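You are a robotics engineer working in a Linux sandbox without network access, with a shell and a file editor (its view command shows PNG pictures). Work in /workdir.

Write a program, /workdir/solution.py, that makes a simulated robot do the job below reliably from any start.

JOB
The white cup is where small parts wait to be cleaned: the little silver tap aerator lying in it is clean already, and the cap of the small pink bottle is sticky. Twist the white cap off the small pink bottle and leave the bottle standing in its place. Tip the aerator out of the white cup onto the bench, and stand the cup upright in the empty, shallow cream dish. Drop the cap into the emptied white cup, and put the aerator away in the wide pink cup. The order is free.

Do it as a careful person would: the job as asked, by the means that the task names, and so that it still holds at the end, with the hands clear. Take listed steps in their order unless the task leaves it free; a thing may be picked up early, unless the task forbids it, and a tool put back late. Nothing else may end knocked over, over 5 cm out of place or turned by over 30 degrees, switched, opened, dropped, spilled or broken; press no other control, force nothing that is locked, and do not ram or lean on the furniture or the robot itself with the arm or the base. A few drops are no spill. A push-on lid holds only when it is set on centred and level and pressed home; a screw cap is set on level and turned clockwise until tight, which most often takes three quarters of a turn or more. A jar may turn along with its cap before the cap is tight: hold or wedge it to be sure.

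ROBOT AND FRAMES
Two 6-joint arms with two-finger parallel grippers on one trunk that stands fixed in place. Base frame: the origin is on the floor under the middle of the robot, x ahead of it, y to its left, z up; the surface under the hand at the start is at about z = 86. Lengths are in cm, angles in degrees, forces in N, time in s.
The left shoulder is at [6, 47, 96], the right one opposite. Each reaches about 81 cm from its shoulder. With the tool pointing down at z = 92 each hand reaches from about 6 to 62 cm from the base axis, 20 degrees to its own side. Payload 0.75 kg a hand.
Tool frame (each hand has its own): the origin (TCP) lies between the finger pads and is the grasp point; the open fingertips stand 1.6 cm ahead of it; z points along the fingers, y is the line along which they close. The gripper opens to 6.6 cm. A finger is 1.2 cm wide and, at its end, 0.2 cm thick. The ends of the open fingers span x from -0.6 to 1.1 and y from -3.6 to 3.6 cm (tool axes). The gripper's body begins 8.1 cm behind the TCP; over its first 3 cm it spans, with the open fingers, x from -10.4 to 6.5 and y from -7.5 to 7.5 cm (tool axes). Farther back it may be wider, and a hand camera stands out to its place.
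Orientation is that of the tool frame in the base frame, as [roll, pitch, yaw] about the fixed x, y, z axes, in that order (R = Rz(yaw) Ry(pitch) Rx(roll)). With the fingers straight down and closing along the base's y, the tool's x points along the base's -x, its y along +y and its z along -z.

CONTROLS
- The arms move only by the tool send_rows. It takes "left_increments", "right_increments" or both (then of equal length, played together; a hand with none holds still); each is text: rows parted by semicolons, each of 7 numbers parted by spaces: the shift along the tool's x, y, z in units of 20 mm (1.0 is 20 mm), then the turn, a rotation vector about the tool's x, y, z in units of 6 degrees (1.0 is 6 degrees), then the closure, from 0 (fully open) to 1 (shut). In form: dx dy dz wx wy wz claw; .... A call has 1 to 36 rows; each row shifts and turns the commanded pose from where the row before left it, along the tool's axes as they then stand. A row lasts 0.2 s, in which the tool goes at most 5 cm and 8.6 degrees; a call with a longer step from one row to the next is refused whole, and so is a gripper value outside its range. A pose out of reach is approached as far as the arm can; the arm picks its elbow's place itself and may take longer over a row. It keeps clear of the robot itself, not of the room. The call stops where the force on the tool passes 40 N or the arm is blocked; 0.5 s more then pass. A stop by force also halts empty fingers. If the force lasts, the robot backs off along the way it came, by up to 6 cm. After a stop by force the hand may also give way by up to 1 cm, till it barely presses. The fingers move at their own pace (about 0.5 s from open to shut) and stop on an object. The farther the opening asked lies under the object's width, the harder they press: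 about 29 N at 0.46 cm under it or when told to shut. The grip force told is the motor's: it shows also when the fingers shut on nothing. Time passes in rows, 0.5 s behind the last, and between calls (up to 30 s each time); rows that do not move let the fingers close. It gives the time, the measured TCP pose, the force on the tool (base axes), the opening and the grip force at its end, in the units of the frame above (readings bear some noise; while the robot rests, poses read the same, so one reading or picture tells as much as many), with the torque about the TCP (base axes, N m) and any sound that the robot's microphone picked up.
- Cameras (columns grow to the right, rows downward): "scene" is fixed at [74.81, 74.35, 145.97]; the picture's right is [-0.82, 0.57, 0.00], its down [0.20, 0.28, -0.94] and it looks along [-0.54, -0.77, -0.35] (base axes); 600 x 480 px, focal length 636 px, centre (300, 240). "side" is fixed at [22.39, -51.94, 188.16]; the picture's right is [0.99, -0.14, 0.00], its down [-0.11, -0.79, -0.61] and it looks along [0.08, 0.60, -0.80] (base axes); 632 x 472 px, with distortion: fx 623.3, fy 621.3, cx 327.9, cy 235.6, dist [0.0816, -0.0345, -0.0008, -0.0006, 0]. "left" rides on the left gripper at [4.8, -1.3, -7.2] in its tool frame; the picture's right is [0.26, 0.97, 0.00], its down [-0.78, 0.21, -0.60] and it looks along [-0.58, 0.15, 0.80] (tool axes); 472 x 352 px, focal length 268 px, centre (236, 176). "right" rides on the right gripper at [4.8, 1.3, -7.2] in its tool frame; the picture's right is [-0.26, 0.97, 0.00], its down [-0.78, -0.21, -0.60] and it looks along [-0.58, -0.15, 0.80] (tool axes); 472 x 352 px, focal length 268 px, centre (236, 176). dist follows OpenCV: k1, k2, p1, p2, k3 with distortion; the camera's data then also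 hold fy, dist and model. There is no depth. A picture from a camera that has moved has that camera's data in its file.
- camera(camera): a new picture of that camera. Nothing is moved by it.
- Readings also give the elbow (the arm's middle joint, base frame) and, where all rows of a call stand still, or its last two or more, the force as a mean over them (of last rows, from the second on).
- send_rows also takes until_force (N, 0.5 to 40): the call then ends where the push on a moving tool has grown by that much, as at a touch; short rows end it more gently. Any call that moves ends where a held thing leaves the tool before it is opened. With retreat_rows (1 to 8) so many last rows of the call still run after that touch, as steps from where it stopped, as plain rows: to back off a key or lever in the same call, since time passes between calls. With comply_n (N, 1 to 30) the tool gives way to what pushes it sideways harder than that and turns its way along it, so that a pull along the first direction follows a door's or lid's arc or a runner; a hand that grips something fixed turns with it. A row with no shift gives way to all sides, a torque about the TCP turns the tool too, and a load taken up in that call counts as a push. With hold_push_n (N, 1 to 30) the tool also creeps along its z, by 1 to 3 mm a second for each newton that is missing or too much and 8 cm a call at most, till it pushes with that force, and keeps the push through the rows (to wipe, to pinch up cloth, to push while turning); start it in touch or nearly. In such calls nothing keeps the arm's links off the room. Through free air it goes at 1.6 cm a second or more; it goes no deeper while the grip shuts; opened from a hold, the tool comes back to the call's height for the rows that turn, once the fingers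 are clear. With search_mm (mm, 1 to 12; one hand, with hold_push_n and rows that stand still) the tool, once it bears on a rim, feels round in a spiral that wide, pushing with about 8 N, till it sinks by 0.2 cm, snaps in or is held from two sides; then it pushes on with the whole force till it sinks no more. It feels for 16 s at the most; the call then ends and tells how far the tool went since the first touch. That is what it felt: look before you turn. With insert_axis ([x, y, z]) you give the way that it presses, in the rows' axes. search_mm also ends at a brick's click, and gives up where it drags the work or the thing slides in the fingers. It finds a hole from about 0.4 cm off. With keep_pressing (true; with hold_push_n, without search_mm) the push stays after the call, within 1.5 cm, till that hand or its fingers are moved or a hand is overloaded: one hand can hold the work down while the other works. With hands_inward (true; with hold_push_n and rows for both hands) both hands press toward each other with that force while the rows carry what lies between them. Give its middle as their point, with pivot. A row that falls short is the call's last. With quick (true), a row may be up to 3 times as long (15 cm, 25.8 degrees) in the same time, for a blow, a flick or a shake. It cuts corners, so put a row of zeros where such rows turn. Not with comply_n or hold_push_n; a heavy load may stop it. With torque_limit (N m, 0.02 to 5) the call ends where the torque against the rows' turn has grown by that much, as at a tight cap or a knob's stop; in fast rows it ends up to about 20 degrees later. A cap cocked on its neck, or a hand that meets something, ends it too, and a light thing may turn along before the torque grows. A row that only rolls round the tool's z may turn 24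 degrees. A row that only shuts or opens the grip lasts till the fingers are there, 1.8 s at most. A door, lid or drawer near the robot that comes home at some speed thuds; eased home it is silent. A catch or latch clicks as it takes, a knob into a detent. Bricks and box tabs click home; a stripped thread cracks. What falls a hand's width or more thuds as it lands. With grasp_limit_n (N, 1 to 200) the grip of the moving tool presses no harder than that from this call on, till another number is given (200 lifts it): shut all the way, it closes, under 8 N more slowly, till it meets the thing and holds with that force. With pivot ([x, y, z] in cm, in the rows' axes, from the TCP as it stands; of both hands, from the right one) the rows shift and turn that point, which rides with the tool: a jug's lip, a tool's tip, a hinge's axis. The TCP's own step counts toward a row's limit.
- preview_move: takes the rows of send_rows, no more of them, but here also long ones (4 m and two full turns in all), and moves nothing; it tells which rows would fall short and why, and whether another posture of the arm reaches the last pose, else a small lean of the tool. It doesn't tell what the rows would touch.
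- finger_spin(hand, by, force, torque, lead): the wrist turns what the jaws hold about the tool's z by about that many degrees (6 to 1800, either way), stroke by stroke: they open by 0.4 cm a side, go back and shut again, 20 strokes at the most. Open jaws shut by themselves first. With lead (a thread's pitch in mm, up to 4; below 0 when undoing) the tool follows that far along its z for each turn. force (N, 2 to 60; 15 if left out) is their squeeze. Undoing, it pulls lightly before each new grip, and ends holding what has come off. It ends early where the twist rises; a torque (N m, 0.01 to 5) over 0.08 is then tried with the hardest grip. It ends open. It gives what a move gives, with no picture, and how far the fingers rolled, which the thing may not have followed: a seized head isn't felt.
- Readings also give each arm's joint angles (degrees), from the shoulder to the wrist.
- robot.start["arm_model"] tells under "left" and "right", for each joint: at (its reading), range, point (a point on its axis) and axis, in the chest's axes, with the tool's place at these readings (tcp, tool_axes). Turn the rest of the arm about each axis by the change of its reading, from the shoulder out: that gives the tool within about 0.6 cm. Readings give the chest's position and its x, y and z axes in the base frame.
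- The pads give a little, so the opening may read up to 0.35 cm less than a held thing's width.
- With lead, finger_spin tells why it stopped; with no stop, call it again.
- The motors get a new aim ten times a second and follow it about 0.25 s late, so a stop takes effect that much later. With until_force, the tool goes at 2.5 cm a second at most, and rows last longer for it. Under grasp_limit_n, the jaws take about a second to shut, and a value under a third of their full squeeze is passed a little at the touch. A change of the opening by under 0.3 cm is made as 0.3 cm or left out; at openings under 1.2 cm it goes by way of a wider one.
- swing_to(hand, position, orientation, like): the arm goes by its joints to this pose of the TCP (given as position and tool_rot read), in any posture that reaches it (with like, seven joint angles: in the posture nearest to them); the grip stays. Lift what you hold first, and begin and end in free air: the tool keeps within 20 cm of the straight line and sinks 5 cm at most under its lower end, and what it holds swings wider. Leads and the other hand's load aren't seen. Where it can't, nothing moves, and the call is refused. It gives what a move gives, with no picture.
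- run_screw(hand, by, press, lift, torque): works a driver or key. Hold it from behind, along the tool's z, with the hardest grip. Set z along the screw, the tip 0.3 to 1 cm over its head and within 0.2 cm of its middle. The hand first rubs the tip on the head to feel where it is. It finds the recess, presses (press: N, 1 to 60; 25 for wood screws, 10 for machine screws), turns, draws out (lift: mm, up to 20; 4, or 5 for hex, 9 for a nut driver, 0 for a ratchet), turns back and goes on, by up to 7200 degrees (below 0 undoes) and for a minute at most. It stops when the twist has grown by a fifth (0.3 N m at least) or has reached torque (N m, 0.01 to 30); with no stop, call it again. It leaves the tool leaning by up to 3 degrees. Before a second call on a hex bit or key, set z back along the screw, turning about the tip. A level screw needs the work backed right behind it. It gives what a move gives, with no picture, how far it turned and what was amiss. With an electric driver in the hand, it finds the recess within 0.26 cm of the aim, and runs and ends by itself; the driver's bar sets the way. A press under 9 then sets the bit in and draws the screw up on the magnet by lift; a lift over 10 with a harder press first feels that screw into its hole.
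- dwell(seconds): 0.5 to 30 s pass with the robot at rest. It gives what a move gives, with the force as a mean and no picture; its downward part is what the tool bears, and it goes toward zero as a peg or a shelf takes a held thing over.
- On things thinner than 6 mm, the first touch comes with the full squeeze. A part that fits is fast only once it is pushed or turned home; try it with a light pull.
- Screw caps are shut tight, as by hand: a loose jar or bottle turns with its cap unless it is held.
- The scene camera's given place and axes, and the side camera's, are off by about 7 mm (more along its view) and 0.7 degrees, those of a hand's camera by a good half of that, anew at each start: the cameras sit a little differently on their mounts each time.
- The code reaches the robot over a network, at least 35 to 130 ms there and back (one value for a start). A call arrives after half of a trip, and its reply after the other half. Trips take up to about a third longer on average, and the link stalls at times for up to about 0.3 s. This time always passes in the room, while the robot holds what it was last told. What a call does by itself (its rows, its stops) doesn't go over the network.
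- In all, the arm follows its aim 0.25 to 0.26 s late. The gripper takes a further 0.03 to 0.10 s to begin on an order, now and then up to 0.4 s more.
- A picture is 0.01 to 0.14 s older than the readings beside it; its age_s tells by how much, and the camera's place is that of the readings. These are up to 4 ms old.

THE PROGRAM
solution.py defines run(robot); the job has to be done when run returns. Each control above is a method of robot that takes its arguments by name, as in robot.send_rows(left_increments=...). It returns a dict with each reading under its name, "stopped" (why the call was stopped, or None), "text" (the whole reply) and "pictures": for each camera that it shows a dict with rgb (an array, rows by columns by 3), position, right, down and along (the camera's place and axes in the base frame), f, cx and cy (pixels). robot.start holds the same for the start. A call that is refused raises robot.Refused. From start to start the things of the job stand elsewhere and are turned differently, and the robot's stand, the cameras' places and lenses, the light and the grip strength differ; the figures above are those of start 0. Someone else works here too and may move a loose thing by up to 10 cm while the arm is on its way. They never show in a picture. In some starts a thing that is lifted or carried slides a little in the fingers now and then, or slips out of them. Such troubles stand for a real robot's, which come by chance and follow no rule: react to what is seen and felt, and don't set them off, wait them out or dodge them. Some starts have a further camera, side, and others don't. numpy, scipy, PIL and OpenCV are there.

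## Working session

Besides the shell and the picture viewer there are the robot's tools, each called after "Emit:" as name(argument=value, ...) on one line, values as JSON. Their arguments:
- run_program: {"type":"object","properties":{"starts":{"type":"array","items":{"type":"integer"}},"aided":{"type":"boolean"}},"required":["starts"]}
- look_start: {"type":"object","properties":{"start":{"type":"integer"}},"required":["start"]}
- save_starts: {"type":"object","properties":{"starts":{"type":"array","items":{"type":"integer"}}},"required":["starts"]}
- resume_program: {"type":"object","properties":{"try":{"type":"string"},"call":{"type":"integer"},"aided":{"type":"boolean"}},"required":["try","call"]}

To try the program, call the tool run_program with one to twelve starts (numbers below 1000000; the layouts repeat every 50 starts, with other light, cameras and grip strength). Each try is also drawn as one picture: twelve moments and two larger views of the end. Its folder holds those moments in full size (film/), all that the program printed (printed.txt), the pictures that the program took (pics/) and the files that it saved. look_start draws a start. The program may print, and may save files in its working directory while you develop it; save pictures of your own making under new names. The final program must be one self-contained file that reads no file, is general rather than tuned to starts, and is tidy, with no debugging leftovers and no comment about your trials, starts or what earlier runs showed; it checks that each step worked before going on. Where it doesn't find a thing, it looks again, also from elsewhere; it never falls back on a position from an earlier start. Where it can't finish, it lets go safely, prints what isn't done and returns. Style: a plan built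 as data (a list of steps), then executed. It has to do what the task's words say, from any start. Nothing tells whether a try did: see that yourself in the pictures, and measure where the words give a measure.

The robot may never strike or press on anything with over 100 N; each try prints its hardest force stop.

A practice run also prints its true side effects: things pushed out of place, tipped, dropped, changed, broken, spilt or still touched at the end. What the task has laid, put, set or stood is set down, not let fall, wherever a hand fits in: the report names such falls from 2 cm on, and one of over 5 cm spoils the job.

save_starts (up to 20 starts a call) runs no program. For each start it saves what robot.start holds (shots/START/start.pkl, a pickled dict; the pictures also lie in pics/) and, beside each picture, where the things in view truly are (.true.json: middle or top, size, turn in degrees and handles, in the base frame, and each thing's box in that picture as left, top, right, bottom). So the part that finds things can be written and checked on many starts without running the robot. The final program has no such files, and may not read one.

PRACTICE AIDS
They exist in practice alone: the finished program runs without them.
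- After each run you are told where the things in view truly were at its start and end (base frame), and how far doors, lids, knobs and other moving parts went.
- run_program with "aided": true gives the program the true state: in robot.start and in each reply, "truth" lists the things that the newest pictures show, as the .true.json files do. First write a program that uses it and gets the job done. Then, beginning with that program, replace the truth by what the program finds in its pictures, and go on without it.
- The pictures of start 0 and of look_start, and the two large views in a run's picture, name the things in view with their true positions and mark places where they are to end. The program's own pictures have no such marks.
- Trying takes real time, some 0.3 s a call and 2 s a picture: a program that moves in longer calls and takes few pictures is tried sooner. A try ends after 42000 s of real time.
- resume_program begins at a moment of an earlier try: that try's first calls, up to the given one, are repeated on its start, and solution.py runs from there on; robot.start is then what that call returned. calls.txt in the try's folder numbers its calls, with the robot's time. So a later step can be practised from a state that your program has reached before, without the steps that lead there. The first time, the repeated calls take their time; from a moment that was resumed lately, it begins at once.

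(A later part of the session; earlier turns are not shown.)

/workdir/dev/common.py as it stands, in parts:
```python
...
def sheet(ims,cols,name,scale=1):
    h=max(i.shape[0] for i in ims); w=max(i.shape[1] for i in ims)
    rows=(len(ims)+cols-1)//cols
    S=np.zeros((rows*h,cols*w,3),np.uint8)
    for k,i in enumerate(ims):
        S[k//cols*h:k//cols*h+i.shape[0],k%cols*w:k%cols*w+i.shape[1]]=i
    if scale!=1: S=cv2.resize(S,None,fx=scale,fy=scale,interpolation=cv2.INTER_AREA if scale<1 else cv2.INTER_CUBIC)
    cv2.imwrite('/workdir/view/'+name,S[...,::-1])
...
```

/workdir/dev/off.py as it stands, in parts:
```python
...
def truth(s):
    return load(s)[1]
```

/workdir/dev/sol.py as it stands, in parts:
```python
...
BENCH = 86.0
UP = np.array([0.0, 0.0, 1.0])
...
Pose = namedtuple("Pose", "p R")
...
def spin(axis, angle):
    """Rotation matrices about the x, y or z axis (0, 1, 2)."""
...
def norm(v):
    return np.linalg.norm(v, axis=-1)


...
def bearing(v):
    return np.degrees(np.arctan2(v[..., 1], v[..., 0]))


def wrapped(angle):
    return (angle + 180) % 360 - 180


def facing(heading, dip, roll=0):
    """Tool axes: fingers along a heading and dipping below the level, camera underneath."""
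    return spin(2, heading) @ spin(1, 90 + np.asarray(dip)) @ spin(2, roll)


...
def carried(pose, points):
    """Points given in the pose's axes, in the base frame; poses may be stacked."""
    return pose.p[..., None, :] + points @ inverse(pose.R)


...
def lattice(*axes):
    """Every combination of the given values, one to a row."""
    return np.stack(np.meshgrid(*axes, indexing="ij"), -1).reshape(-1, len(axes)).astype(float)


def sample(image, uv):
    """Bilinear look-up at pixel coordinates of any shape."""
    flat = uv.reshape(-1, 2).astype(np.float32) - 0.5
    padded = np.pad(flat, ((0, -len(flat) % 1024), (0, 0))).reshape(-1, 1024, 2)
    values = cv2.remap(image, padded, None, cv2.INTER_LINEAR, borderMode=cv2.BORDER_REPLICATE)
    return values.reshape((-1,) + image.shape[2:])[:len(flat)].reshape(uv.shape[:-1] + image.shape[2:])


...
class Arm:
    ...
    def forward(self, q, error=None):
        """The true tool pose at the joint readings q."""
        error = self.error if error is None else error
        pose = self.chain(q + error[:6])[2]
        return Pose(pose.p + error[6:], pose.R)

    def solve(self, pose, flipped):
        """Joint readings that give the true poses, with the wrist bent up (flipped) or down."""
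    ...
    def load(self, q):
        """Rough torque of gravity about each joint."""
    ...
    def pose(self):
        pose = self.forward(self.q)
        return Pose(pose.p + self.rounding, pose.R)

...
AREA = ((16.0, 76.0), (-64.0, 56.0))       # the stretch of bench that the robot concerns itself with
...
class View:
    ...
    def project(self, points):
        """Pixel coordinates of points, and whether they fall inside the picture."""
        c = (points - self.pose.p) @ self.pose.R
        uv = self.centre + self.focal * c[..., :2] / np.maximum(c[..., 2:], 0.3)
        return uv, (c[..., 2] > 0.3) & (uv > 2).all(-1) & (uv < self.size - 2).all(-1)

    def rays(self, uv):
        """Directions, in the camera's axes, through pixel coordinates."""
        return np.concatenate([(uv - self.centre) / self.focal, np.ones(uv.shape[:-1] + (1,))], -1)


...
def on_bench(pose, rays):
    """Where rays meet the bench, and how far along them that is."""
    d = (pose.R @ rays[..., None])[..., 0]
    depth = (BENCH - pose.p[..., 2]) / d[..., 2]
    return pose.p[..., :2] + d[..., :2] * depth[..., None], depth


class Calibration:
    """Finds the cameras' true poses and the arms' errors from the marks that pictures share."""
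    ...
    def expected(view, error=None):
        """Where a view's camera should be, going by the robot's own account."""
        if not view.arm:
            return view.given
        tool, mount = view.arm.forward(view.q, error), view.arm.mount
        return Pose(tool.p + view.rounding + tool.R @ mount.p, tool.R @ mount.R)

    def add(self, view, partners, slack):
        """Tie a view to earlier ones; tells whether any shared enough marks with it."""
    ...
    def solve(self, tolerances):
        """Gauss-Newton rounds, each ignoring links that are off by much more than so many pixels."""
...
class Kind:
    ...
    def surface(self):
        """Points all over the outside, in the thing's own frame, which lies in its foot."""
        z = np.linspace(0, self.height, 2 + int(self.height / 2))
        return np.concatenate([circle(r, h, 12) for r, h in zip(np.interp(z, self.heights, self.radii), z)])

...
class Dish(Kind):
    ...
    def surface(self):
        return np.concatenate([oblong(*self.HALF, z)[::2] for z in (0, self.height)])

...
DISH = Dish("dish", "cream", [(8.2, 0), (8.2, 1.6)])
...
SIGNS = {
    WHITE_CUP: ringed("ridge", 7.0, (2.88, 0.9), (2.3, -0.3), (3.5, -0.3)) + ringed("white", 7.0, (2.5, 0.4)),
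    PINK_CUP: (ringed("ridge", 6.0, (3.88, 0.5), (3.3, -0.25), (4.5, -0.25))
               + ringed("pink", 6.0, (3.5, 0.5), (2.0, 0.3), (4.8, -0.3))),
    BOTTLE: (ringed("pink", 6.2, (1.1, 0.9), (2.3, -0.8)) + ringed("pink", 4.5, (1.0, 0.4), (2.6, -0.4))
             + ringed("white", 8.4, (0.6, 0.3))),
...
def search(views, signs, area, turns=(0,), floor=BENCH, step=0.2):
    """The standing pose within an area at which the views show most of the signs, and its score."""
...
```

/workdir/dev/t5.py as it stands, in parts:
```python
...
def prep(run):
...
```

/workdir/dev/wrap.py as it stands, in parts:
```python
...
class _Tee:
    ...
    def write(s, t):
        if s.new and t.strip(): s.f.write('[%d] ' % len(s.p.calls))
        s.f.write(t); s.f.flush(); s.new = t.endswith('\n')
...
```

Emit:
run_program(starts=[3,10,17], aided=true)

```text
start 3: the program ran to its end; ended at 129 s after 82 calls; force stops 0; side effects: none; picture: runs/006_start3/film.png
truly, at the start (base frame, cm): mini rose water bottle middle [40.0, -5.0, 90.0], turned -90.0 degrees; rinsing cup middle [29.0, -28.7, 89.5], turned -129.0 degrees; care bench front strip top [38.0, 7.0, 86.0], turned -90.0 degrees; trinket dish middle [52.4, -15.3, 86.8], turned -70.0 degrees; mini rose water bottle cap middle [40.0, -5.0, 93.7], turned -90.0 degrees; tap aerator middle [29.0, -28.7, 87.1], turned -129.0 degrees; mixing cup middle [42.7, 15.1, 89.0], turned -179.0 degrees; battery tester spring contact middle [35.1, -52.6, 89.0], slid to -0.0 (shut 0.0, open 0.3); battery tester middle [38.2, -55.0, 87.8], turned -90.0 degrees; battery tester test button middle [39.8, -58.0, 88.2], slid to -0.0 (shut 0.0, open 0.2); tablet crusher lever middle [58.0, -37.6, 94.8],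 turned to -70.0 degrees (shut -70.0, open 8.0); calcium tablet middle [56.0, -53.8, 86.7], turned -90.0 degrees; saline pod middle [58.2, 48.5, 86.9], turned -4.0 degrees; saline pod middle [58.2, 44.9, 86.9], turned -1.0 degrees; calcium tablet middle [56.0, -57.0, 86.7], turned -90.0 degrees; saline pod middle [58.2, 41.3, 86.9], turned -3.0 degrees
truly, at the end (base frame, cm): mini rose water bottle middle [40.0, -5.0, 90.0], turned -90.0 degrees; rinsing cup middle [29.0, -28.7, 89.5], turned -129.0 degrees; care bench front strip top [38.0, 7.0, 86.0], turned -90.0 degrees; trinket dish middle [52.4, -15.3, 86.8], turned -70.0 degrees; mini rose water bottle cap middle [40.0, -5.0, 93.7], turned -90.0 degrees; tap aerator middle [29.0, -28.7, 87.1], turned -129.0 degrees; mixing cup middle [42.7, 15.1, 89.0], turned -179.0 degrees; battery tester spring contact middle [35.1, -52.6, 89.0], slid to -0.0 (shut 0.0, open 0.3); battery tester middle [38.2, -55.0, 87.8], turned -90.0 degrees; battery tester test button middle [39.8, -58.0, 88.2], slid to -0.0 (shut 0.0, open 0.2); tablet crusher lever middle [58.0, -37.6, 94.8], turned to -70.0 degrees (shut -70.0, open 8.0); calcium tablet middle [56.0, -53.8, 86.7], turned -90.0 degrees; saline pod middle [58.2, 44.9, 86.9], turned -1.0 degrees; saline pod middle [58.2, 48.5, 86.9], turned -4.0 degrees; saline pod middle [58.2, 41.3, 86.9], turned -3.0 degrees; calcium tablet middle [56.0, -57.0, 86.7], turned -90.0 degrees
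truly, parts that move: battery tester spring contact slides from 0 (shut) to 3 (open) mm: -0 at the start, -0 to -0 on the way, -0 at the end; battery tester test button slides from 0 (shut) to 2 (open) mm: -0 at the start, -0 to -0 on the way, -0 at the end; tablet crusher lever turns from -70 (shut) to 8 (open) degrees: -70 at the start, -70 to -70 on the way, -70 at the end; electric toothbrush button slides from 0 (shut) to 2 (open) mm: -0 at the start, -0 to -0 on the way, -0 at the end; roller heater switch turns from -7 (shut) to 7 (open) degrees: -7 at the start, -7 to -7 on the way, -7 at the end; roller heater lid turns from 0 (shut) to 105 (open) degrees: -0 at the start, -0 to -0 on the way, -0 at the end; battery charger switch turns from -7 (shut) to 7 (open) degrees: -7 at the start, -7 to -7 on the way, -7 at the end; cordless water flosser dial turns from 0 (shut) to 120 (open) degrees: 0 at the start, 0 to 0 on the way, 0 at the end
[80] right [ 21.51 -21.6   80.4   -5.39  93.66 159.85] [ 0.29  0.7  -1.1  -0.31  0.14  0.15] [0.27 0.16 0.32] 12.15269702740295
[82] survey done
[82] real 227 cpu 1

start 10: the program ran to its end; ended at 129 s after 82 calls; force stops 0; side effects: none; picture: runs/006_start10/film.png
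truly, at the start (base frame, cm): mini rose water bottle middle [40.0, -10.0, 90.0], turned -90.0 degrees; rinsing cup middle [40.3, -23.5, 89.5], turned 176.0 degrees; care bench front strip top [38.0, 2.0, 86.0], turned -90.0 degrees; trinket dish middle [62.4, -18.5, 86.8], turned 3.0 degrees; mini rose water bottle cap middle [40.0, -10.0, 93.7], turned -90.0 degrees; tap aerator middle [40.3, -23.5, 87.1], turned 176.0 degrees; mixing cup middle [37.7, 3.1, 89.0], turned -42.0 degrees; battery tester spring contact middle [35.1, -57.6, 89.0], slid to -0.0 (shut 0.0, open 0.3); battery tester middle [38.2, -60.0, 87.8], turned -90.0 degrees; battery tester test button middle [39.8, -63.0, 88.2], slid to -0.0 (shut 0.0, open 0.2); tablet crusher lever middle [58.0, -42.6, 94.8], turned to -70.0 degrees (shut -70.0, open 8.0); saline pod middle [58.2, 43.5, 86.9], turned -4.0 degrees; tablet crusher middle [58.0, -46.0, 87.6], turned 0.0 degrees; saline pod middle [58.2, 39.9, 86.9], turned -1.0 degrees; calcium tablet middle [56.0, -58.8, 86.7], turned -90.0 degrees; rechargeable battery middle [56.0, -33.0, 86.7], turned -105.0 degrees
truly, at the end (base frame, cm): mini rose water bottle middle [40.0, -10.0, 90.0], turned -90.0 degrees; rinsing cup middle [40.3, -23.5, 89.5], turned 176.0 degrees; care bench front strip top [38.0, 2.0, 86.0], turned -90.0 degrees; trinket dish middle [62.4, -18.5, 86.8], turned 3.0 degrees; mini rose water bottle cap middle [40.0, -10.0, 93.7], turned -90.0 degrees; tap aerator middle [40.3, -23.5, 87.1], turned 176.0 degrees; mixing cup middle [37.7, 3.1, 89.0], turned -42.0 degrees; battery tester spring contact middle [35.1, -57.6, 89.0], slid to -0.0 (shut 0.0, open 0.3); battery tester middle [38.2, -60.0, 87.8], turned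 -90.0 degrees; battery tester test button middle [39.8, -63.0, 88.2], slid to -0.0 (shut 0.0, open 0.2); tablet crusher lever middle [58.0, -42.6, 94.8], turned to -70.0 degrees (shut -70.0, open 8.0); saline pod middle [58.2, 43.5, 86.9], turned -4.0 degrees; tablet crusher middle [58.0, -46.0, 87.6], turned 0.0 degrees; saline pod middle [58.2, 39.9, 86.9], turned -1.0 degrees; calcium tablet middle [56.0, -58.8, 86.7], turned -90.0 degrees; saline pod middle [58.2, 36.3, 86.9], turned -3.0 degrees
truly, parts that move: battery tester spring contact slides from 0 (shut) to 3 (open) mm: -0 at the start, -0 to -0 on the way, -0 at the end; battery tester test button slides from 0 (shut) to 2 (open) mm: -0 at the start, -0 to -0 on the way, -0 at the end; tablet crusher lever turns from -70 (shut) to 8 (open) degrees: -70 at the start, -70 to -70 on the way, -70 at the end; electric toothbrush button slides from 0 (shut) to 2 (open) mm: -0 at the start, -0 to -0 on the way, -0 at the end; roller heater switch turns from -7 (shut) to 7 (open) degrees: -7 at the start, -7 to -7 on the way, -7 at the end; cordless water flosser dial turns from 0 (shut) to 120 (open) degrees: 0 at the start, 0 to 0 on the way, 0 at the end; battery charger switch turns from -7 (shut) to 7 (open) degrees: -7 at the start, -7 to -7 on the way, -7 at the end
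[80] right [ 21.47 -21.58  80.4   -5.37  93.66 159.82] [ 0.63  0.08 -0.6  -0.53 -0.06  0.28] [0.   0.15 0.35] 12.18248088851945
[82] survey done
[82] real 233 cpu 1

start 17: the program ran to its end; ended at 124 s after 82 calls; force stops 0; side effects: none; picture: runs/006_start17/film.png
truly, at the start (base frame, cm): mini rose water bottle middle [40.0, -5.0, 90.0], turned -90.0 degrees; rinsing cup middle [29.3, -11.1, 89.5], turned -15.0 degrees; care bench front strip top [38.0, 7.0, 86.0], turned -90.0 degrees; trinket dish middle [50.8, -16.3, 86.8], turned -81.0 degrees; mini rose water bottle cap middle [40.0, -5.0, 93.7], turned -90.0 degrees; mixing cup middle [42.4, 7.5, 89.0], turned 178.0 degrees; battery tester middle [38.2, -55.0, 87.8], turned -90.0 degrees; battery tester test button middle [39.8, -58.0, 88.2], slid to -0.0 (shut 0.0, open 0.2); tablet crusher lever middle [58.0, -37.6, 94.8], turned to -70.0 degrees (shut -70.0, open 8.0); calcium tablet middle [56.0, -53.8, 86.7], turned -90.0 degrees; saline pod middle [58.2, 48.5, 86.9], turned -4.0 degrees; saline pod middle [58.2, 44.9, 86.9], turned -1.0 degrees; calcium tablet middle [56.0, -57.0, 86.7], turned -90.0 degrees; saline pod middle [58.2, 41.3, 86.9], turned -3.0 degrees; tablet dish middle [56.0, -57.0, 86.6], turned -90.0 degrees; saline pod tray middle [58.0, 43.0, 86.9], turned -87.0 degrees
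truly, at the end (base frame, cm): mini rose water bottle middle [40.0, -5.0, 90.0], turned -90.0 degrees; rinsing cup middle [29.3, -11.1, 89.5], turned -15.0 degrees; care bench front strip top [38.0, 7.0, 86.0], turned -90.0 degrees; trinket dish middle [50.8, -16.3, 86.8], turned -81.0 degrees; mini rose water bottle cap middle [40.0, -5.0, 93.7], turned -90.0 degrees; mixing cup middle [42.4, 7.5, 89.0], turned 178.0 degrees; battery tester middle [38.2, -55.0, 87.8], turned -90.0 degrees; battery tester test button middle [39.8, -58.0, 88.2], slid to -0.0 (shut 0.0, open 0.2); tablet crusher lever middle [58.0, -37.6, 94.8], turned to -70.0 degrees (shut -70.0, open 8.0); calcium tablet middle [56.0, -53.8, 86.7], turned -90.0 degrees; saline pod middle [58.2, 48.5, 86.9], turned -4.0 degrees; saline pod middle [58.2, 44.9, 86.9], turned -1.0 degrees; saline pod middle [58.2, 41.3, 86.9], turned -3.0 degrees; calcium tablet middle [56.0, -57.0, 86.7], turned -90.0 degrees; saline pod tray middle [58.0, 43.0, 86.9], turned -87.0 degrees; tablet dish middle [56.0, -57.0, 86.6], turned -90.0 degrees
truly, parts that move: battery tester test button slides from 0 (shut) to 2 (open) mm: -0 at the start, -0 to -0 on the way, -0 at the end; tablet crusher lever turns from -70 (shut) to 8 (open) degrees: -70 at the start, -70 to -70 on the way, -70 at the end; electric toothbrush button slides from 0 (shut) to 2 (open) mm: -0 at the start, -0 to -0 on the way, -0 at the end; roller heater lid turns from 0 (shut) to 105 (open) degrees: -0 at the start, -0 to -0 on the way, -0 at the end; roller heater switch turns from -7 (shut) to 7 (open) degrees: -7 at the start, -7 to -7 on the way, -7 at the end; battery tester spring contact slides from 0 (shut) to 3 (open) mm: -0 at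 the start, -0 to -0 on the way, -0 at the end; battery charger switch turns from -7 (shut) to 7 (open) degrees: -7 at the start, -7 to -7 on the way, -7 at the end; cordless water flosser dial turns from 0 (shut) to 120 (open) degrees: 0 at the start, 0 to 0 on the way, 0 at the end
[80] right [ 21.47 -21.59  80.39  -5.37  93.64 159.82] [ 0.53 -1.31  0.81 -0.33 -0.34  0.18] [-0.55 -0.06  0.18] 12.182962190373644
[82] survey done
[82] real 214 cpu 1
```

```bash
cd /workdir/dev; cat > t6.py <<'EOF'
from off import *
from t5 import prep
import time
CELL=0.6
def silhouette(view, kind, pose, grow):
    uv=view.project(carried(pose,kind.surface()))[0]
    m=np.zeros(view.free.shape,np.uint8)
    hull=cv2.convexHull(np.clip(uv,-3000,3000).astype(np.int32)); cv2.fillPoly(m,[hull],1); cv2.polylines(m,[hull],True,1,grow)
    return m>0
def hull(views,things,edge,ratio=.75):
    xs,ys=(np.arange(a,b,CELL,dtype=np.float32) for a,b in AREA); zs=np.arange(0.6,26,CELL,dtype=np.float32)+BENCH
    P=np.stack(np.meshgrid(xs,ys,zs,indexing='ij'),-1)
    seen,filled=np.zeros((2,)+P.shape[:3],np.float32)
    for v in views:
        usable=v.free.copy()
        for k,p in things.items(): usable[silhouette(v,k,p,7)]=0
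        uv=np.stack(np.meshgrid(np.arange(v.size[0]),np.arange(v.size[1])),-1)+.5
        spots,depth=on_bench(v.pose,v.rays(uv))
        f=cv2.dilate(v.cues['foreign'],np.ones((5,5)))
        usable[((depth<0)|(spots[...,0]<edge)|(spots[...,0]>edge+62)|(np.abs(spots[...,1])>90))]=0
        uv,ok=v.project(P); ok&=sample(usable,uv)>250
        seen+=ok; filled+=ok*sample(f,uv)/255
    solid=(filled>ratio*seen)&(seen>=1)
    for k in range(1,len(zs)): solid[...,k]&=ndimage.binary_dilation(solid[...,max(k-2,0):k].any(-1),np.ones((3,3)))
    return (solid*(zs-BENCH)).max(-1),seen
if __name__=='__main__':
  ims=[]
  for s in (3,10,17):
    if not os.path.exists(f'/tmp/cal{s}.pkl'): pickle.dump(prep(f'006_start{s}'),open(f'/tmp/cal{s}.pkl','wb'))
    start,arms,cal=pickle.load(open(f'/tmp/cal{s}.pkl','rb')); T=truth(s)
    print(cal.support,[a.error for a in arms.values()])
    things={k:search(cal.views,SIGNS[k],AREA,range(0,180,5) if k is DISH else (0,))[0] for k in SIGNS}
    edge=np.percentile(cal.spots[:,0],1); print(edge)
    for sub in (range(13),[0,2,3,4,6,8,9,11],[0,2,4,6,8,10]):
        views=[cal.views[2+13*a+k] for a in (0,1) for k in sub]
        H,seen=hull(views,things,edge)
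        im=cv2.applyColorMap((H*10).astype(np.uint8),cv2.COLORMAP_JET)[...,::-1].copy(); im[H==0]=200; im[seen[...,0]==0]=150
        for k,p in things.items():
            for x,y,z in carried(p,k.surface()): im[int((x-16)/CELL),int((y+64)/CELL)]=255
        ims.append(im[::-1,::-1])
  sheet(ims,3,'a.png',3)
EOF
python3 t6.py
```

```text
[699 707 585 605 760 620 592 628 722 742 860 367 700 825 532 506 573 717 542 648 585 689 695 745 332 627 858 517] [array([-0.81, -0.04,  0.07,  2.4 ,  0.49,  1.2 ,  0.16,  0.06, -0.  ]), array([-0.13,  0.21,  0.43,  0.47, -1.09, -0.71, -0.27, -0.18,  0.2 ])]
26.293670465322045
[619 778 542 530 728 595 667 536 696 672 751 181 645 763 461 541 499 751 500 627 591 738 714 815 256 676 807 461] [array([-0.25, -0.18,  0.19, -0.01,  1.37, -1.52,  0.15,  0.11, -0.03]), array([-0.04, -0.18,  0.24,  0.33, -0.29,  2.87, -0.12,  0.1 , -0.01])]
26.085993081787745
[433 611 497 430 632 459 509 444 480 520 807 276 552 715 372 457 514 703 455 623 559 707 545 797 344 661 773 465] [array([ 0.29, -0.09,  0.33, -0.73, -1.21, -0.2 , -0.33, -0.02,  0.08]), array([-0.7 , -0.12,  0.24,  1.44,  1.4 ,  0.51,  0.26, -0.17,  0.1 ])]
26.85338543755048
```

View /workdir/view/a.png

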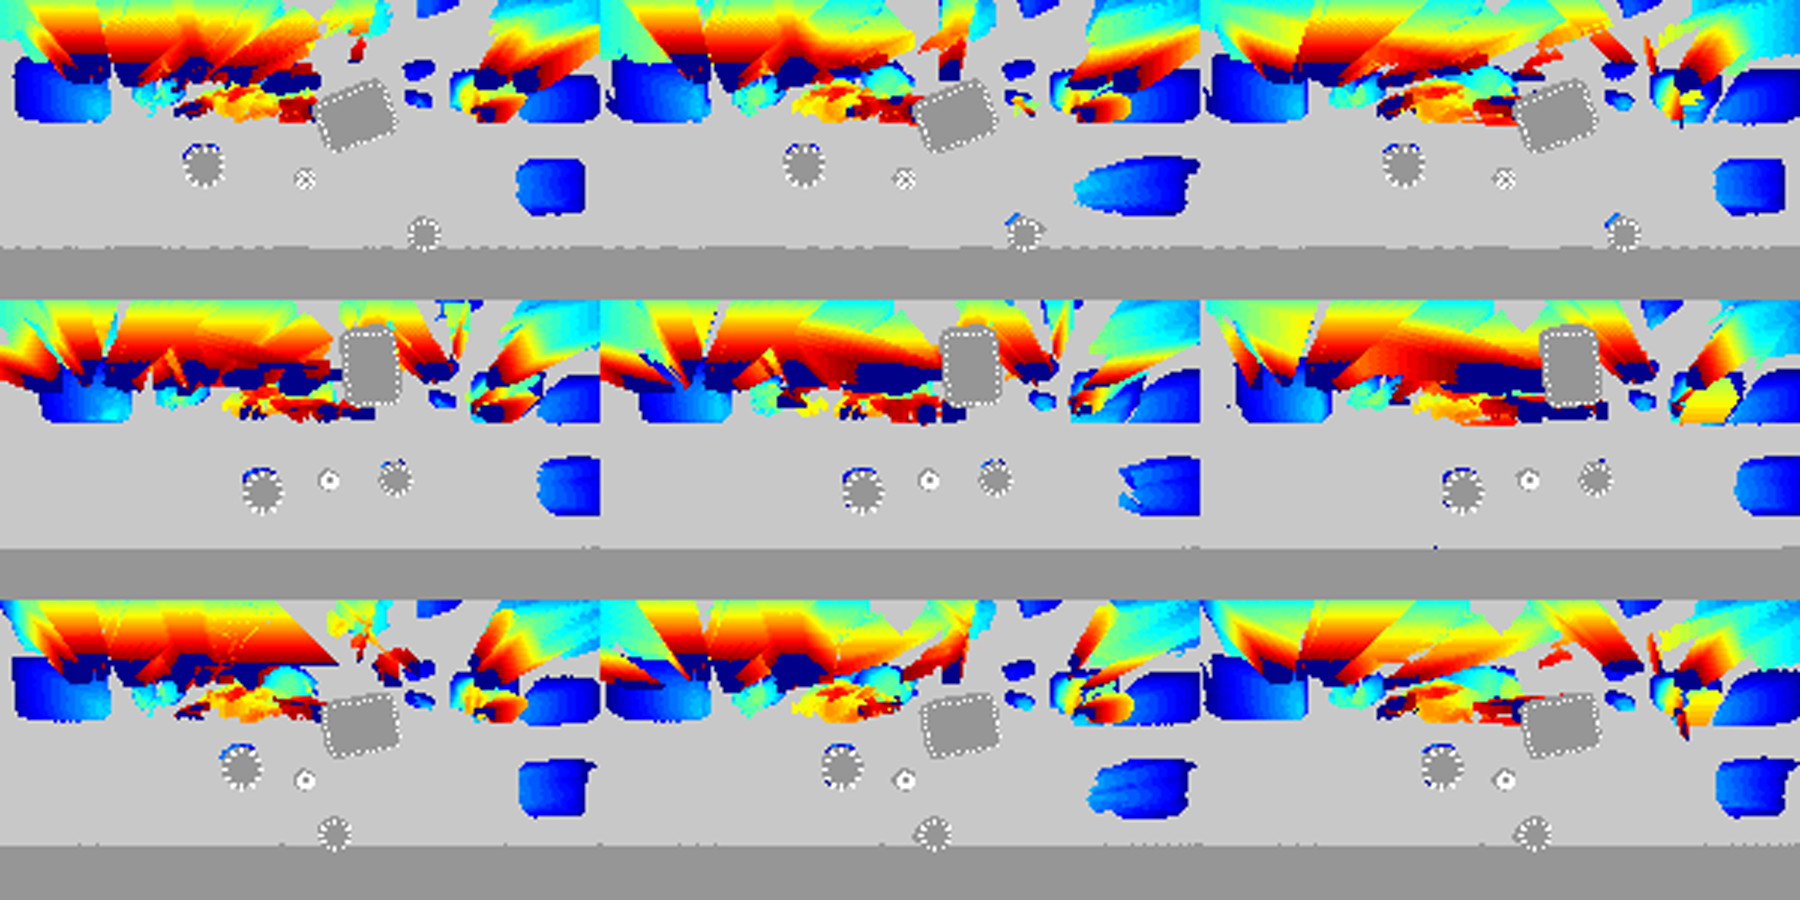

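```bash
cd /workdir/dev; cat > t6.py <<'EOF'
from off import *
from t5 import prep
import time
CELL=0.6
def hull(views,things,edge,ratio=.75,r2=.55):
    plane=lattice(*(np.arange(a,b,CELL) for a,b in AREA),[BENCH]).astype(np.float32); shape=[len(np.arange(a,b,CELL)) for a,b in AREA]
    zs=np.arange(0.6,26,CELL,dtype=np.float32)
    def vote(P,imgs):
        seen=0;tot=0
        for v,im in zip(views,imgs):
            uv,ok=v.project(P); ok&=sample(v.free,uv)>250
            seen=seen+ok; tot=tot+np.stack([sample(i,uv) for i in im],-1)*ok[...,None].astype(np.float32)/255
        return tot.max(-1),seen
    t,seen=vote(plane+UP*.5,[[cv2.dilate(v.cues['foreign'],np.ones((3,3)))] for v in views])
    foot=(t>ratio*seen)&(plane[:,0]>edge)
    for k,p in things.items(): foot&=norm(np.maximum(np.abs(((plane-p.p)@p.R)[:,:2])-[7,5],0))>.9 if k is DISH else norm((plane-p.p)[:,:2])>k.radius+1.2
    imgs=[]
    for v in views:
        sh=cv2.GaussianBlur(v.shade,(0,0),1); tint=sh[...,1:]/3; f=v.cues['foreign']; ang=bearing(tint); strong=norm(tint)>.17
        im=[f*((np.abs(wrapped(ang-a))<40)&(strong==s)) for a in range(0,360,45) for s in (False,True)]+[f*(sh[...,0]<-.9)]
        imgs.append([cv2.dilate(i.astype(np.uint8),np.ones((5,5))) for i in im])
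    t,n=vote(plane[foot][:,None]+zs[:,None]*UP,imgs)
    solid=(t>r2*n)&(n>=3)
    H=np.zeros(len(plane)); H[foot]=np.maximum((solid*zs).max(1),1.5)
    return H.reshape(shape),seen.reshape(shape)
if __name__=='__main__':
  ims=[]
  for s in (3,10,17):
    start,arms,cal=pickle.load(open(f'/tmp/cal{s}.pkl','rb')); T=truth(s)
    things={k:search(cal.views[::2],SIGNS[k],AREA,range(0,180,5) if k is DISH else (0,))[0] for k in SIGNS}
    edge=np.percentile(cal.spots[:,0],1); print(edge)
    for sub in (range(13),[0,2,3,4,6,8,9,11],[0,2,4,6,8,10]):
        views=[cal.views[2+13*a+k] for a in (0,1) for k in sub]
        t=time.time(); H,seen=hull(views,things,edge); print(time.time()-t)
        im=cv2.applyColorMap((H*10).clip(0,255).astype(np.uint8),cv2.COLORMAP_JET)[...,::-1].copy(); im[H==0]=200; im[seen==0]=150
        for k,p in things.items():
            for x,y,z in carried(p,k.surface()): im[int((x-16)/CELL),int((y+64)/CELL)]=255
        ims.append(im[::-1,::-1])
  sheet(ims,3,'a.png',3)
EOF
python3 t6.py
```

```text
26.293670465322045
1.3405447006225586
0.7333846092224121
0.5872201919555664
26.085993081787745
1.2468225955963135
0.7295372486114502
0.5697495937347412
26.85338543755048
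1.2536473274230957
0.7663888931274414
0.5704069137573242
```

View /workdir/view/a.png

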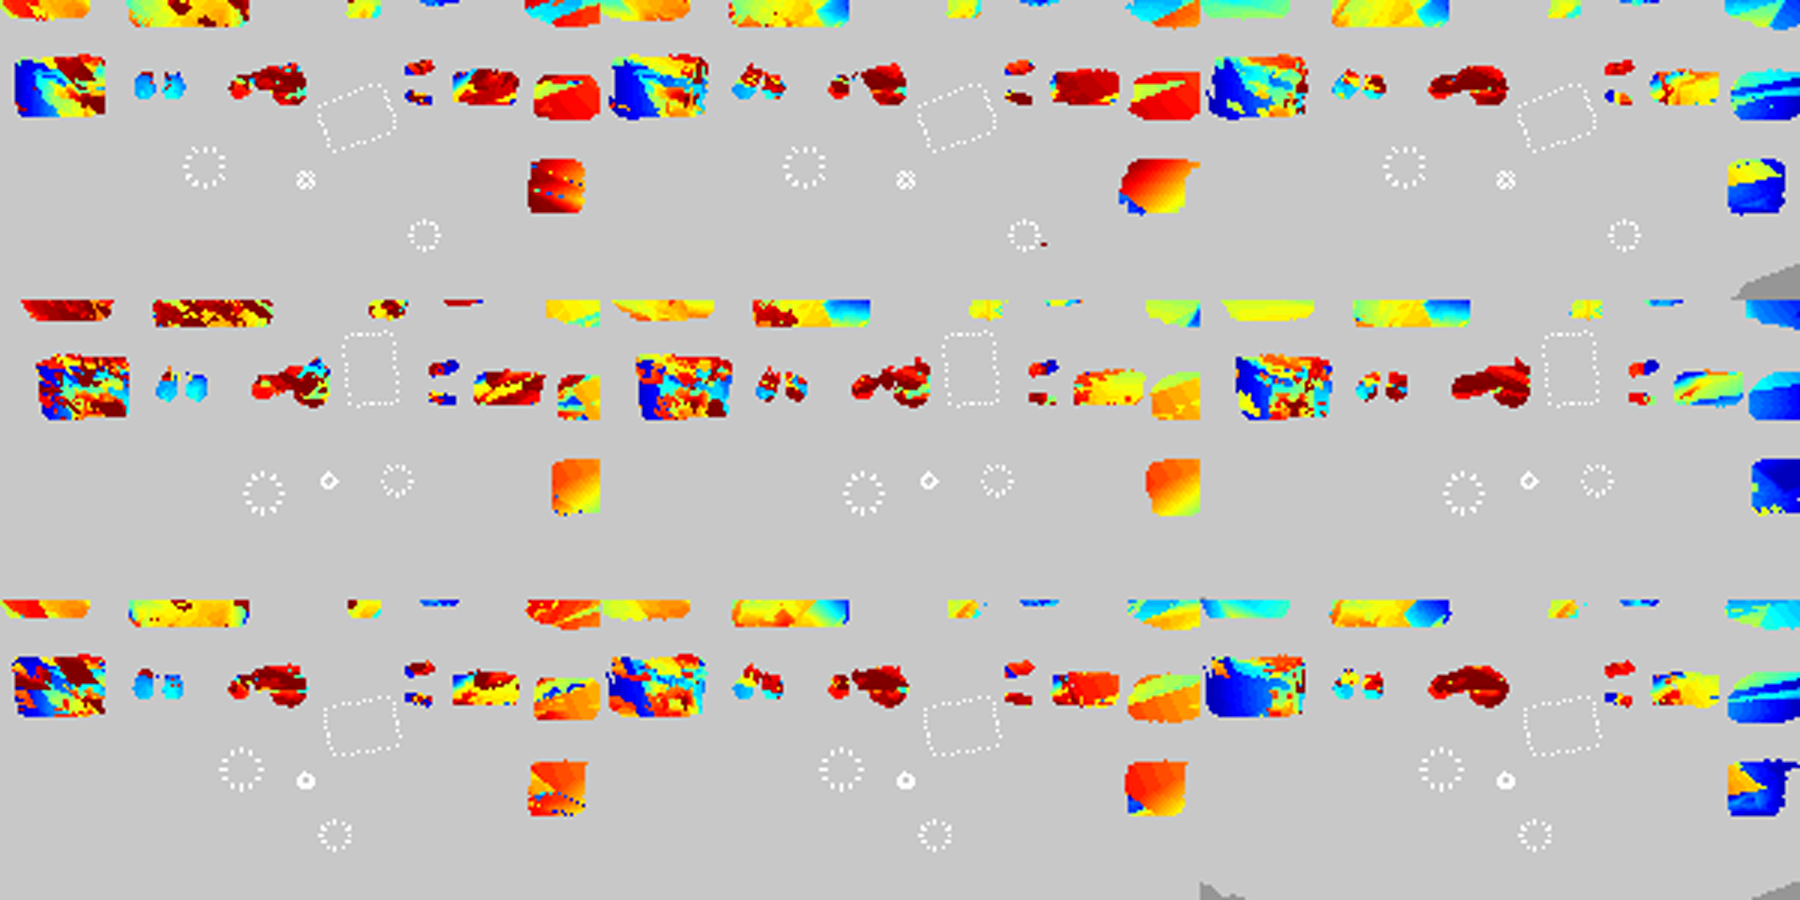

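```bash
cd /workdir/dev; python3 - <<'EOF'
s=open('t6.py').read()
s=s.replace('''    solid=(t>r2*n)&(n>=3)
    H=np.zeros(len(plane)); H[foot]=np.maximum((solid*zs).max(1),1.5)
''','''    t2,n=vote(plane[foot][:,None]+zs[:,None]*UP,[[cv2.dilate(v.cues['foreign'],np.ones((5,5)))] for v in views])
    S=np.zeros((len(plane),len(zs)),bool); S[foot]=(t>r2*n)&(t2>ratio*n); S[foot,:2]=True; S=S.reshape(shape+[-1])
    for k in range(2,len(zs)): S[...,k]&=ndimage.binary_dilation(S[...,k-2:k].any(-1),np.ones((3,3)))
    H=(S*zs).max(-1)
''').replace("for sub in (range(13),[0,2,3,4,6,8,9,11],[0,2,4,6,8,10]):","for sub,r2 in ((range(13),.55),([0,2,3,4,6,8,9,11],.55),([0,2,3,4,6,8,9,11],0)):").replace("hull(views,things,edge); print(time.time()-t)","hull(views,things,edge,.8,r2)")
open('t6.py','w').write(s)
EOF
python3 t6.py
```

```text
26.293670465322045
26.085993081787745
26.85338543755048
```

View /workdir/view/a.png

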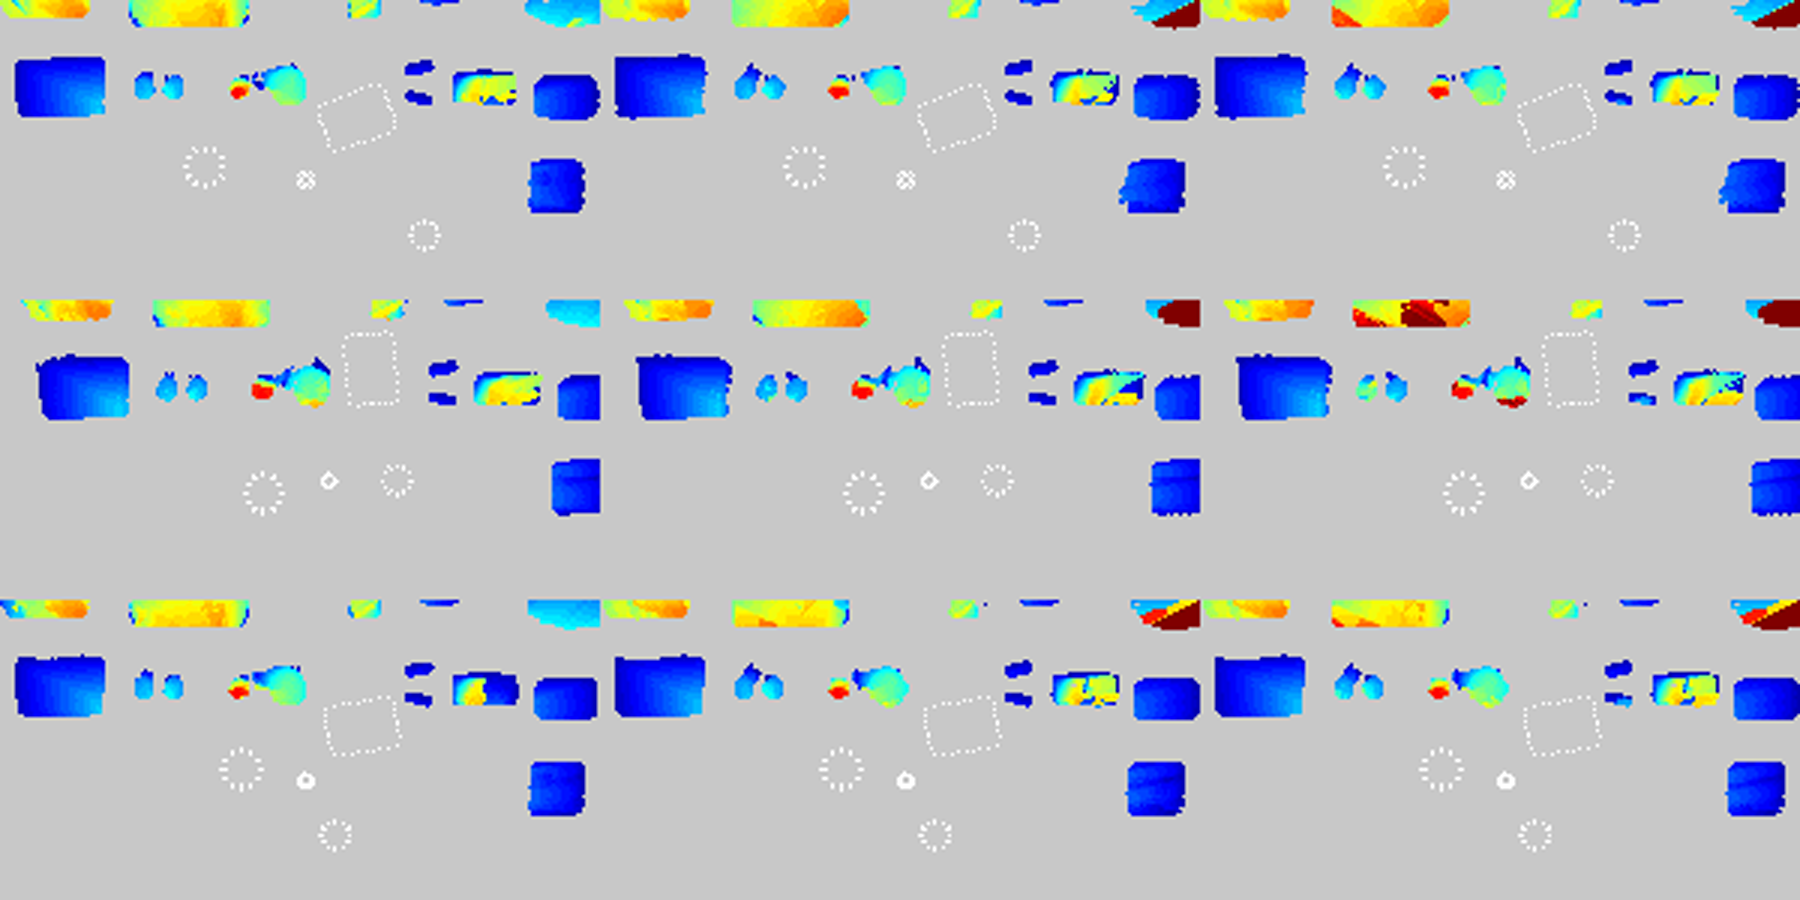

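```bash
cd /workdir/dev; cat > t8.py <<'EOF'
from off import *
import copy
tests={'right':[Pose(np.array([33,-22,90.5]),facing(70,25)),Pose(np.array([33,-22,90.5]),facing(10,25)),Pose(np.array([55,-15,91]),facing(10,25)),Pose(np.array([40,-5,94.5]),facing(50,88)),Pose(np.array([33,-20,87.8]),facing(50,88))],
'left':[Pose(np.array([40,-5,91]),facing(-15,15)),Pose(np.array([38,12,89]),facing(-50,88))]}
for s in (3,10,17):
    start,arms,cal=pickle.load(open(f'/tmp/cal{s}.pkl','rb'))
    ref={n:[(a.solve(p,False),p) for p in tests[n]] for n,a in arms.items()}
    refp=[v.pose for v in cal.views]; allv=cal.views
    for sub in ([0,2,3,4,6,8,9,11],[0,2,3,4,7,8,9,11],[0,2,3,6,8,10],[0,1,2,3,4,5]):
        for a in arms.values(): a.error=np.zeros(9)
        c=Calibration(list(arms.values())); idx=[2+13*a+k for a in (0,1) for k in sub]
        for i in idx:
            v=allv[i]; v.pose=c.expected(v); c.add(v,list(c.views),6)
        c.solve([20,10,5,3,2,1,1,1])
        # gauge: rigid planar fit on camera places
        A=np.array([allv[i].pose.p for i in idx]); B=np.array([refp[i].p for i in idx])
        a0,b0=A.mean(0),B.mean(0); th=np.arctan2(np.cross((A-a0)*[1,1,0],(B-b0)*[1,1,0])[:,2].sum(),((A-a0)[:,:2]*(B-b0)[:,:2]).sum())
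        G=lambda p:spin(2,np.degrees(th))@(p-a0*[1,1,0])+b0*[1,1,0]
        print(s,sub,' '.join(str((10*(G(arms[n].forward(q).p)-p.p)).round(1)) for n in ref for q,p in ref[n]))
EOF
python3 t8.py
```

```text
3 [0, 2, 3, 4, 6, 8, 9, 11] [-0.7  0.7 -0.3] [-0.6  0.6  0.5] [1.2 0.1 0.7] [ 0.8 -0.3  0.4] [ 1.1 -1.   0.5] [ 0.5 -0.2  0.3] [0.4 0.1 0.3]
3 [0, 2, 3, 4, 7, 8, 9, 11] [-0.6  0.4 -0.1] [-0.4  0.3  0.4] [0.9 0.4 0.6] [0.7 0.2 0.4] [ 0.9 -0.4  0.5] [ 0.4 -0.   0.2] [0.4 0.3 0.2]
3 [0, 2, 3, 6, 8, 10] [-0.1  0.4  0.6] [-0.1  0.3  0.9] [1.5 0.5 1.1] [1.2 0.  0.7] [ 1.5 -0.8  0.9] [ 0.5 -0.1  0.5] [0.5 0.3 0.4]
3 [0, 1, 2, 3, 4, 5] [-0.8  0.1  0.5] [-0.5  0.2  1. ] [1.4 0.6 1.1] [ 1.5 -0.1  0.8] [ 1.7 -0.9  1.1] [ 0.8 -0.2  0.6] [0.6 0.1 0.4]
10 [0, 2, 3, 4, 6, 8, 9, 11] [-0.1  0.9  0.1] [-0.1  0.6  0.7] [-0.6 -1.4  0.2] [-0.8 -1.4  0.1] [-0.9 -1.2 -0.2] [-0.1 -0.7  0.4] [-0.5 -0.8  0.6]
10 [0, 2, 3, 4, 7, 8, 9, 11] [-0.   0.3  0.1] [0.  0.1 0.4] [-0.4 -0.6  0.4] [-0.6 -0.3  0.5] [-0.6 -0.2  0.3] [-0.2 -0.2  0.5] [-0.2 -0.3  0.6]
10 [0, 2, 3, 6, 8, 10] [0.4 0.9 0.5] [0.  0.5 0.9] [-0.2 -1.1  0.5] [-0.4 -1.2  0.3] [-0.4 -1.3  0.1] [ 0.1 -0.7  0.5] [-0.3 -0.7  0.6]
10 [0, 1, 2, 3, 4, 5] [-1.1 -0.3  0.4] [-0.2 -0.2  0.9] [-0.4 -0.8  0.4] [-0.4 -0.8  0.4] [-0.5 -0.6  0.5] [ 0.5 -0.2  1.1] [ 0.  -0.3  1. ]
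17 [0, 2, 3, 4, 6, 8, 9, 11] [0.3 0.  0. ] [ 0.2 -0.2  0.1] [-0.5 -0.8 -0. ] [-0.4 -1.  -0.1] [-0.5 -0.7 -0.2] [ 0.1 -0.3  0.3] [-0.3 -0.5  0.3]
17 [0, 2, 3, 4, 7, 8, 9, 11] [-0.5  0.5 -0.1] [-0.3  0.4  0.4] [ 0.  -0.3  0.3] [ 0.  -0.4  0.3] [-0.  -0.3  0.5] [ 0.2 -0.1  0.6] [ 0.1 -0.2  0.5]
17 [0, 2, 3, 6, 8, 10] [ 0.5 -0.3  0.7] [ 0.4 -0.5  0.4] [-0.2 -0.6  0.1] [-0.2 -0.8  0. ] [-0.2 -0.7  0. ] [ 0.2 -0.2  0.4] [-0.2 -0.3  0.4]
17 [0, 1, 2, 3, 4, 5] [ 0.6 -0.2  0.7] [ 0.5 -0.3  0.6] [-0.3  0.2 -0. ] [-0.1  0.  -0. ] [-0.3  0.7  0.4] [-0.1  0.5  0.6] [-0.   0.3  0.3]
```

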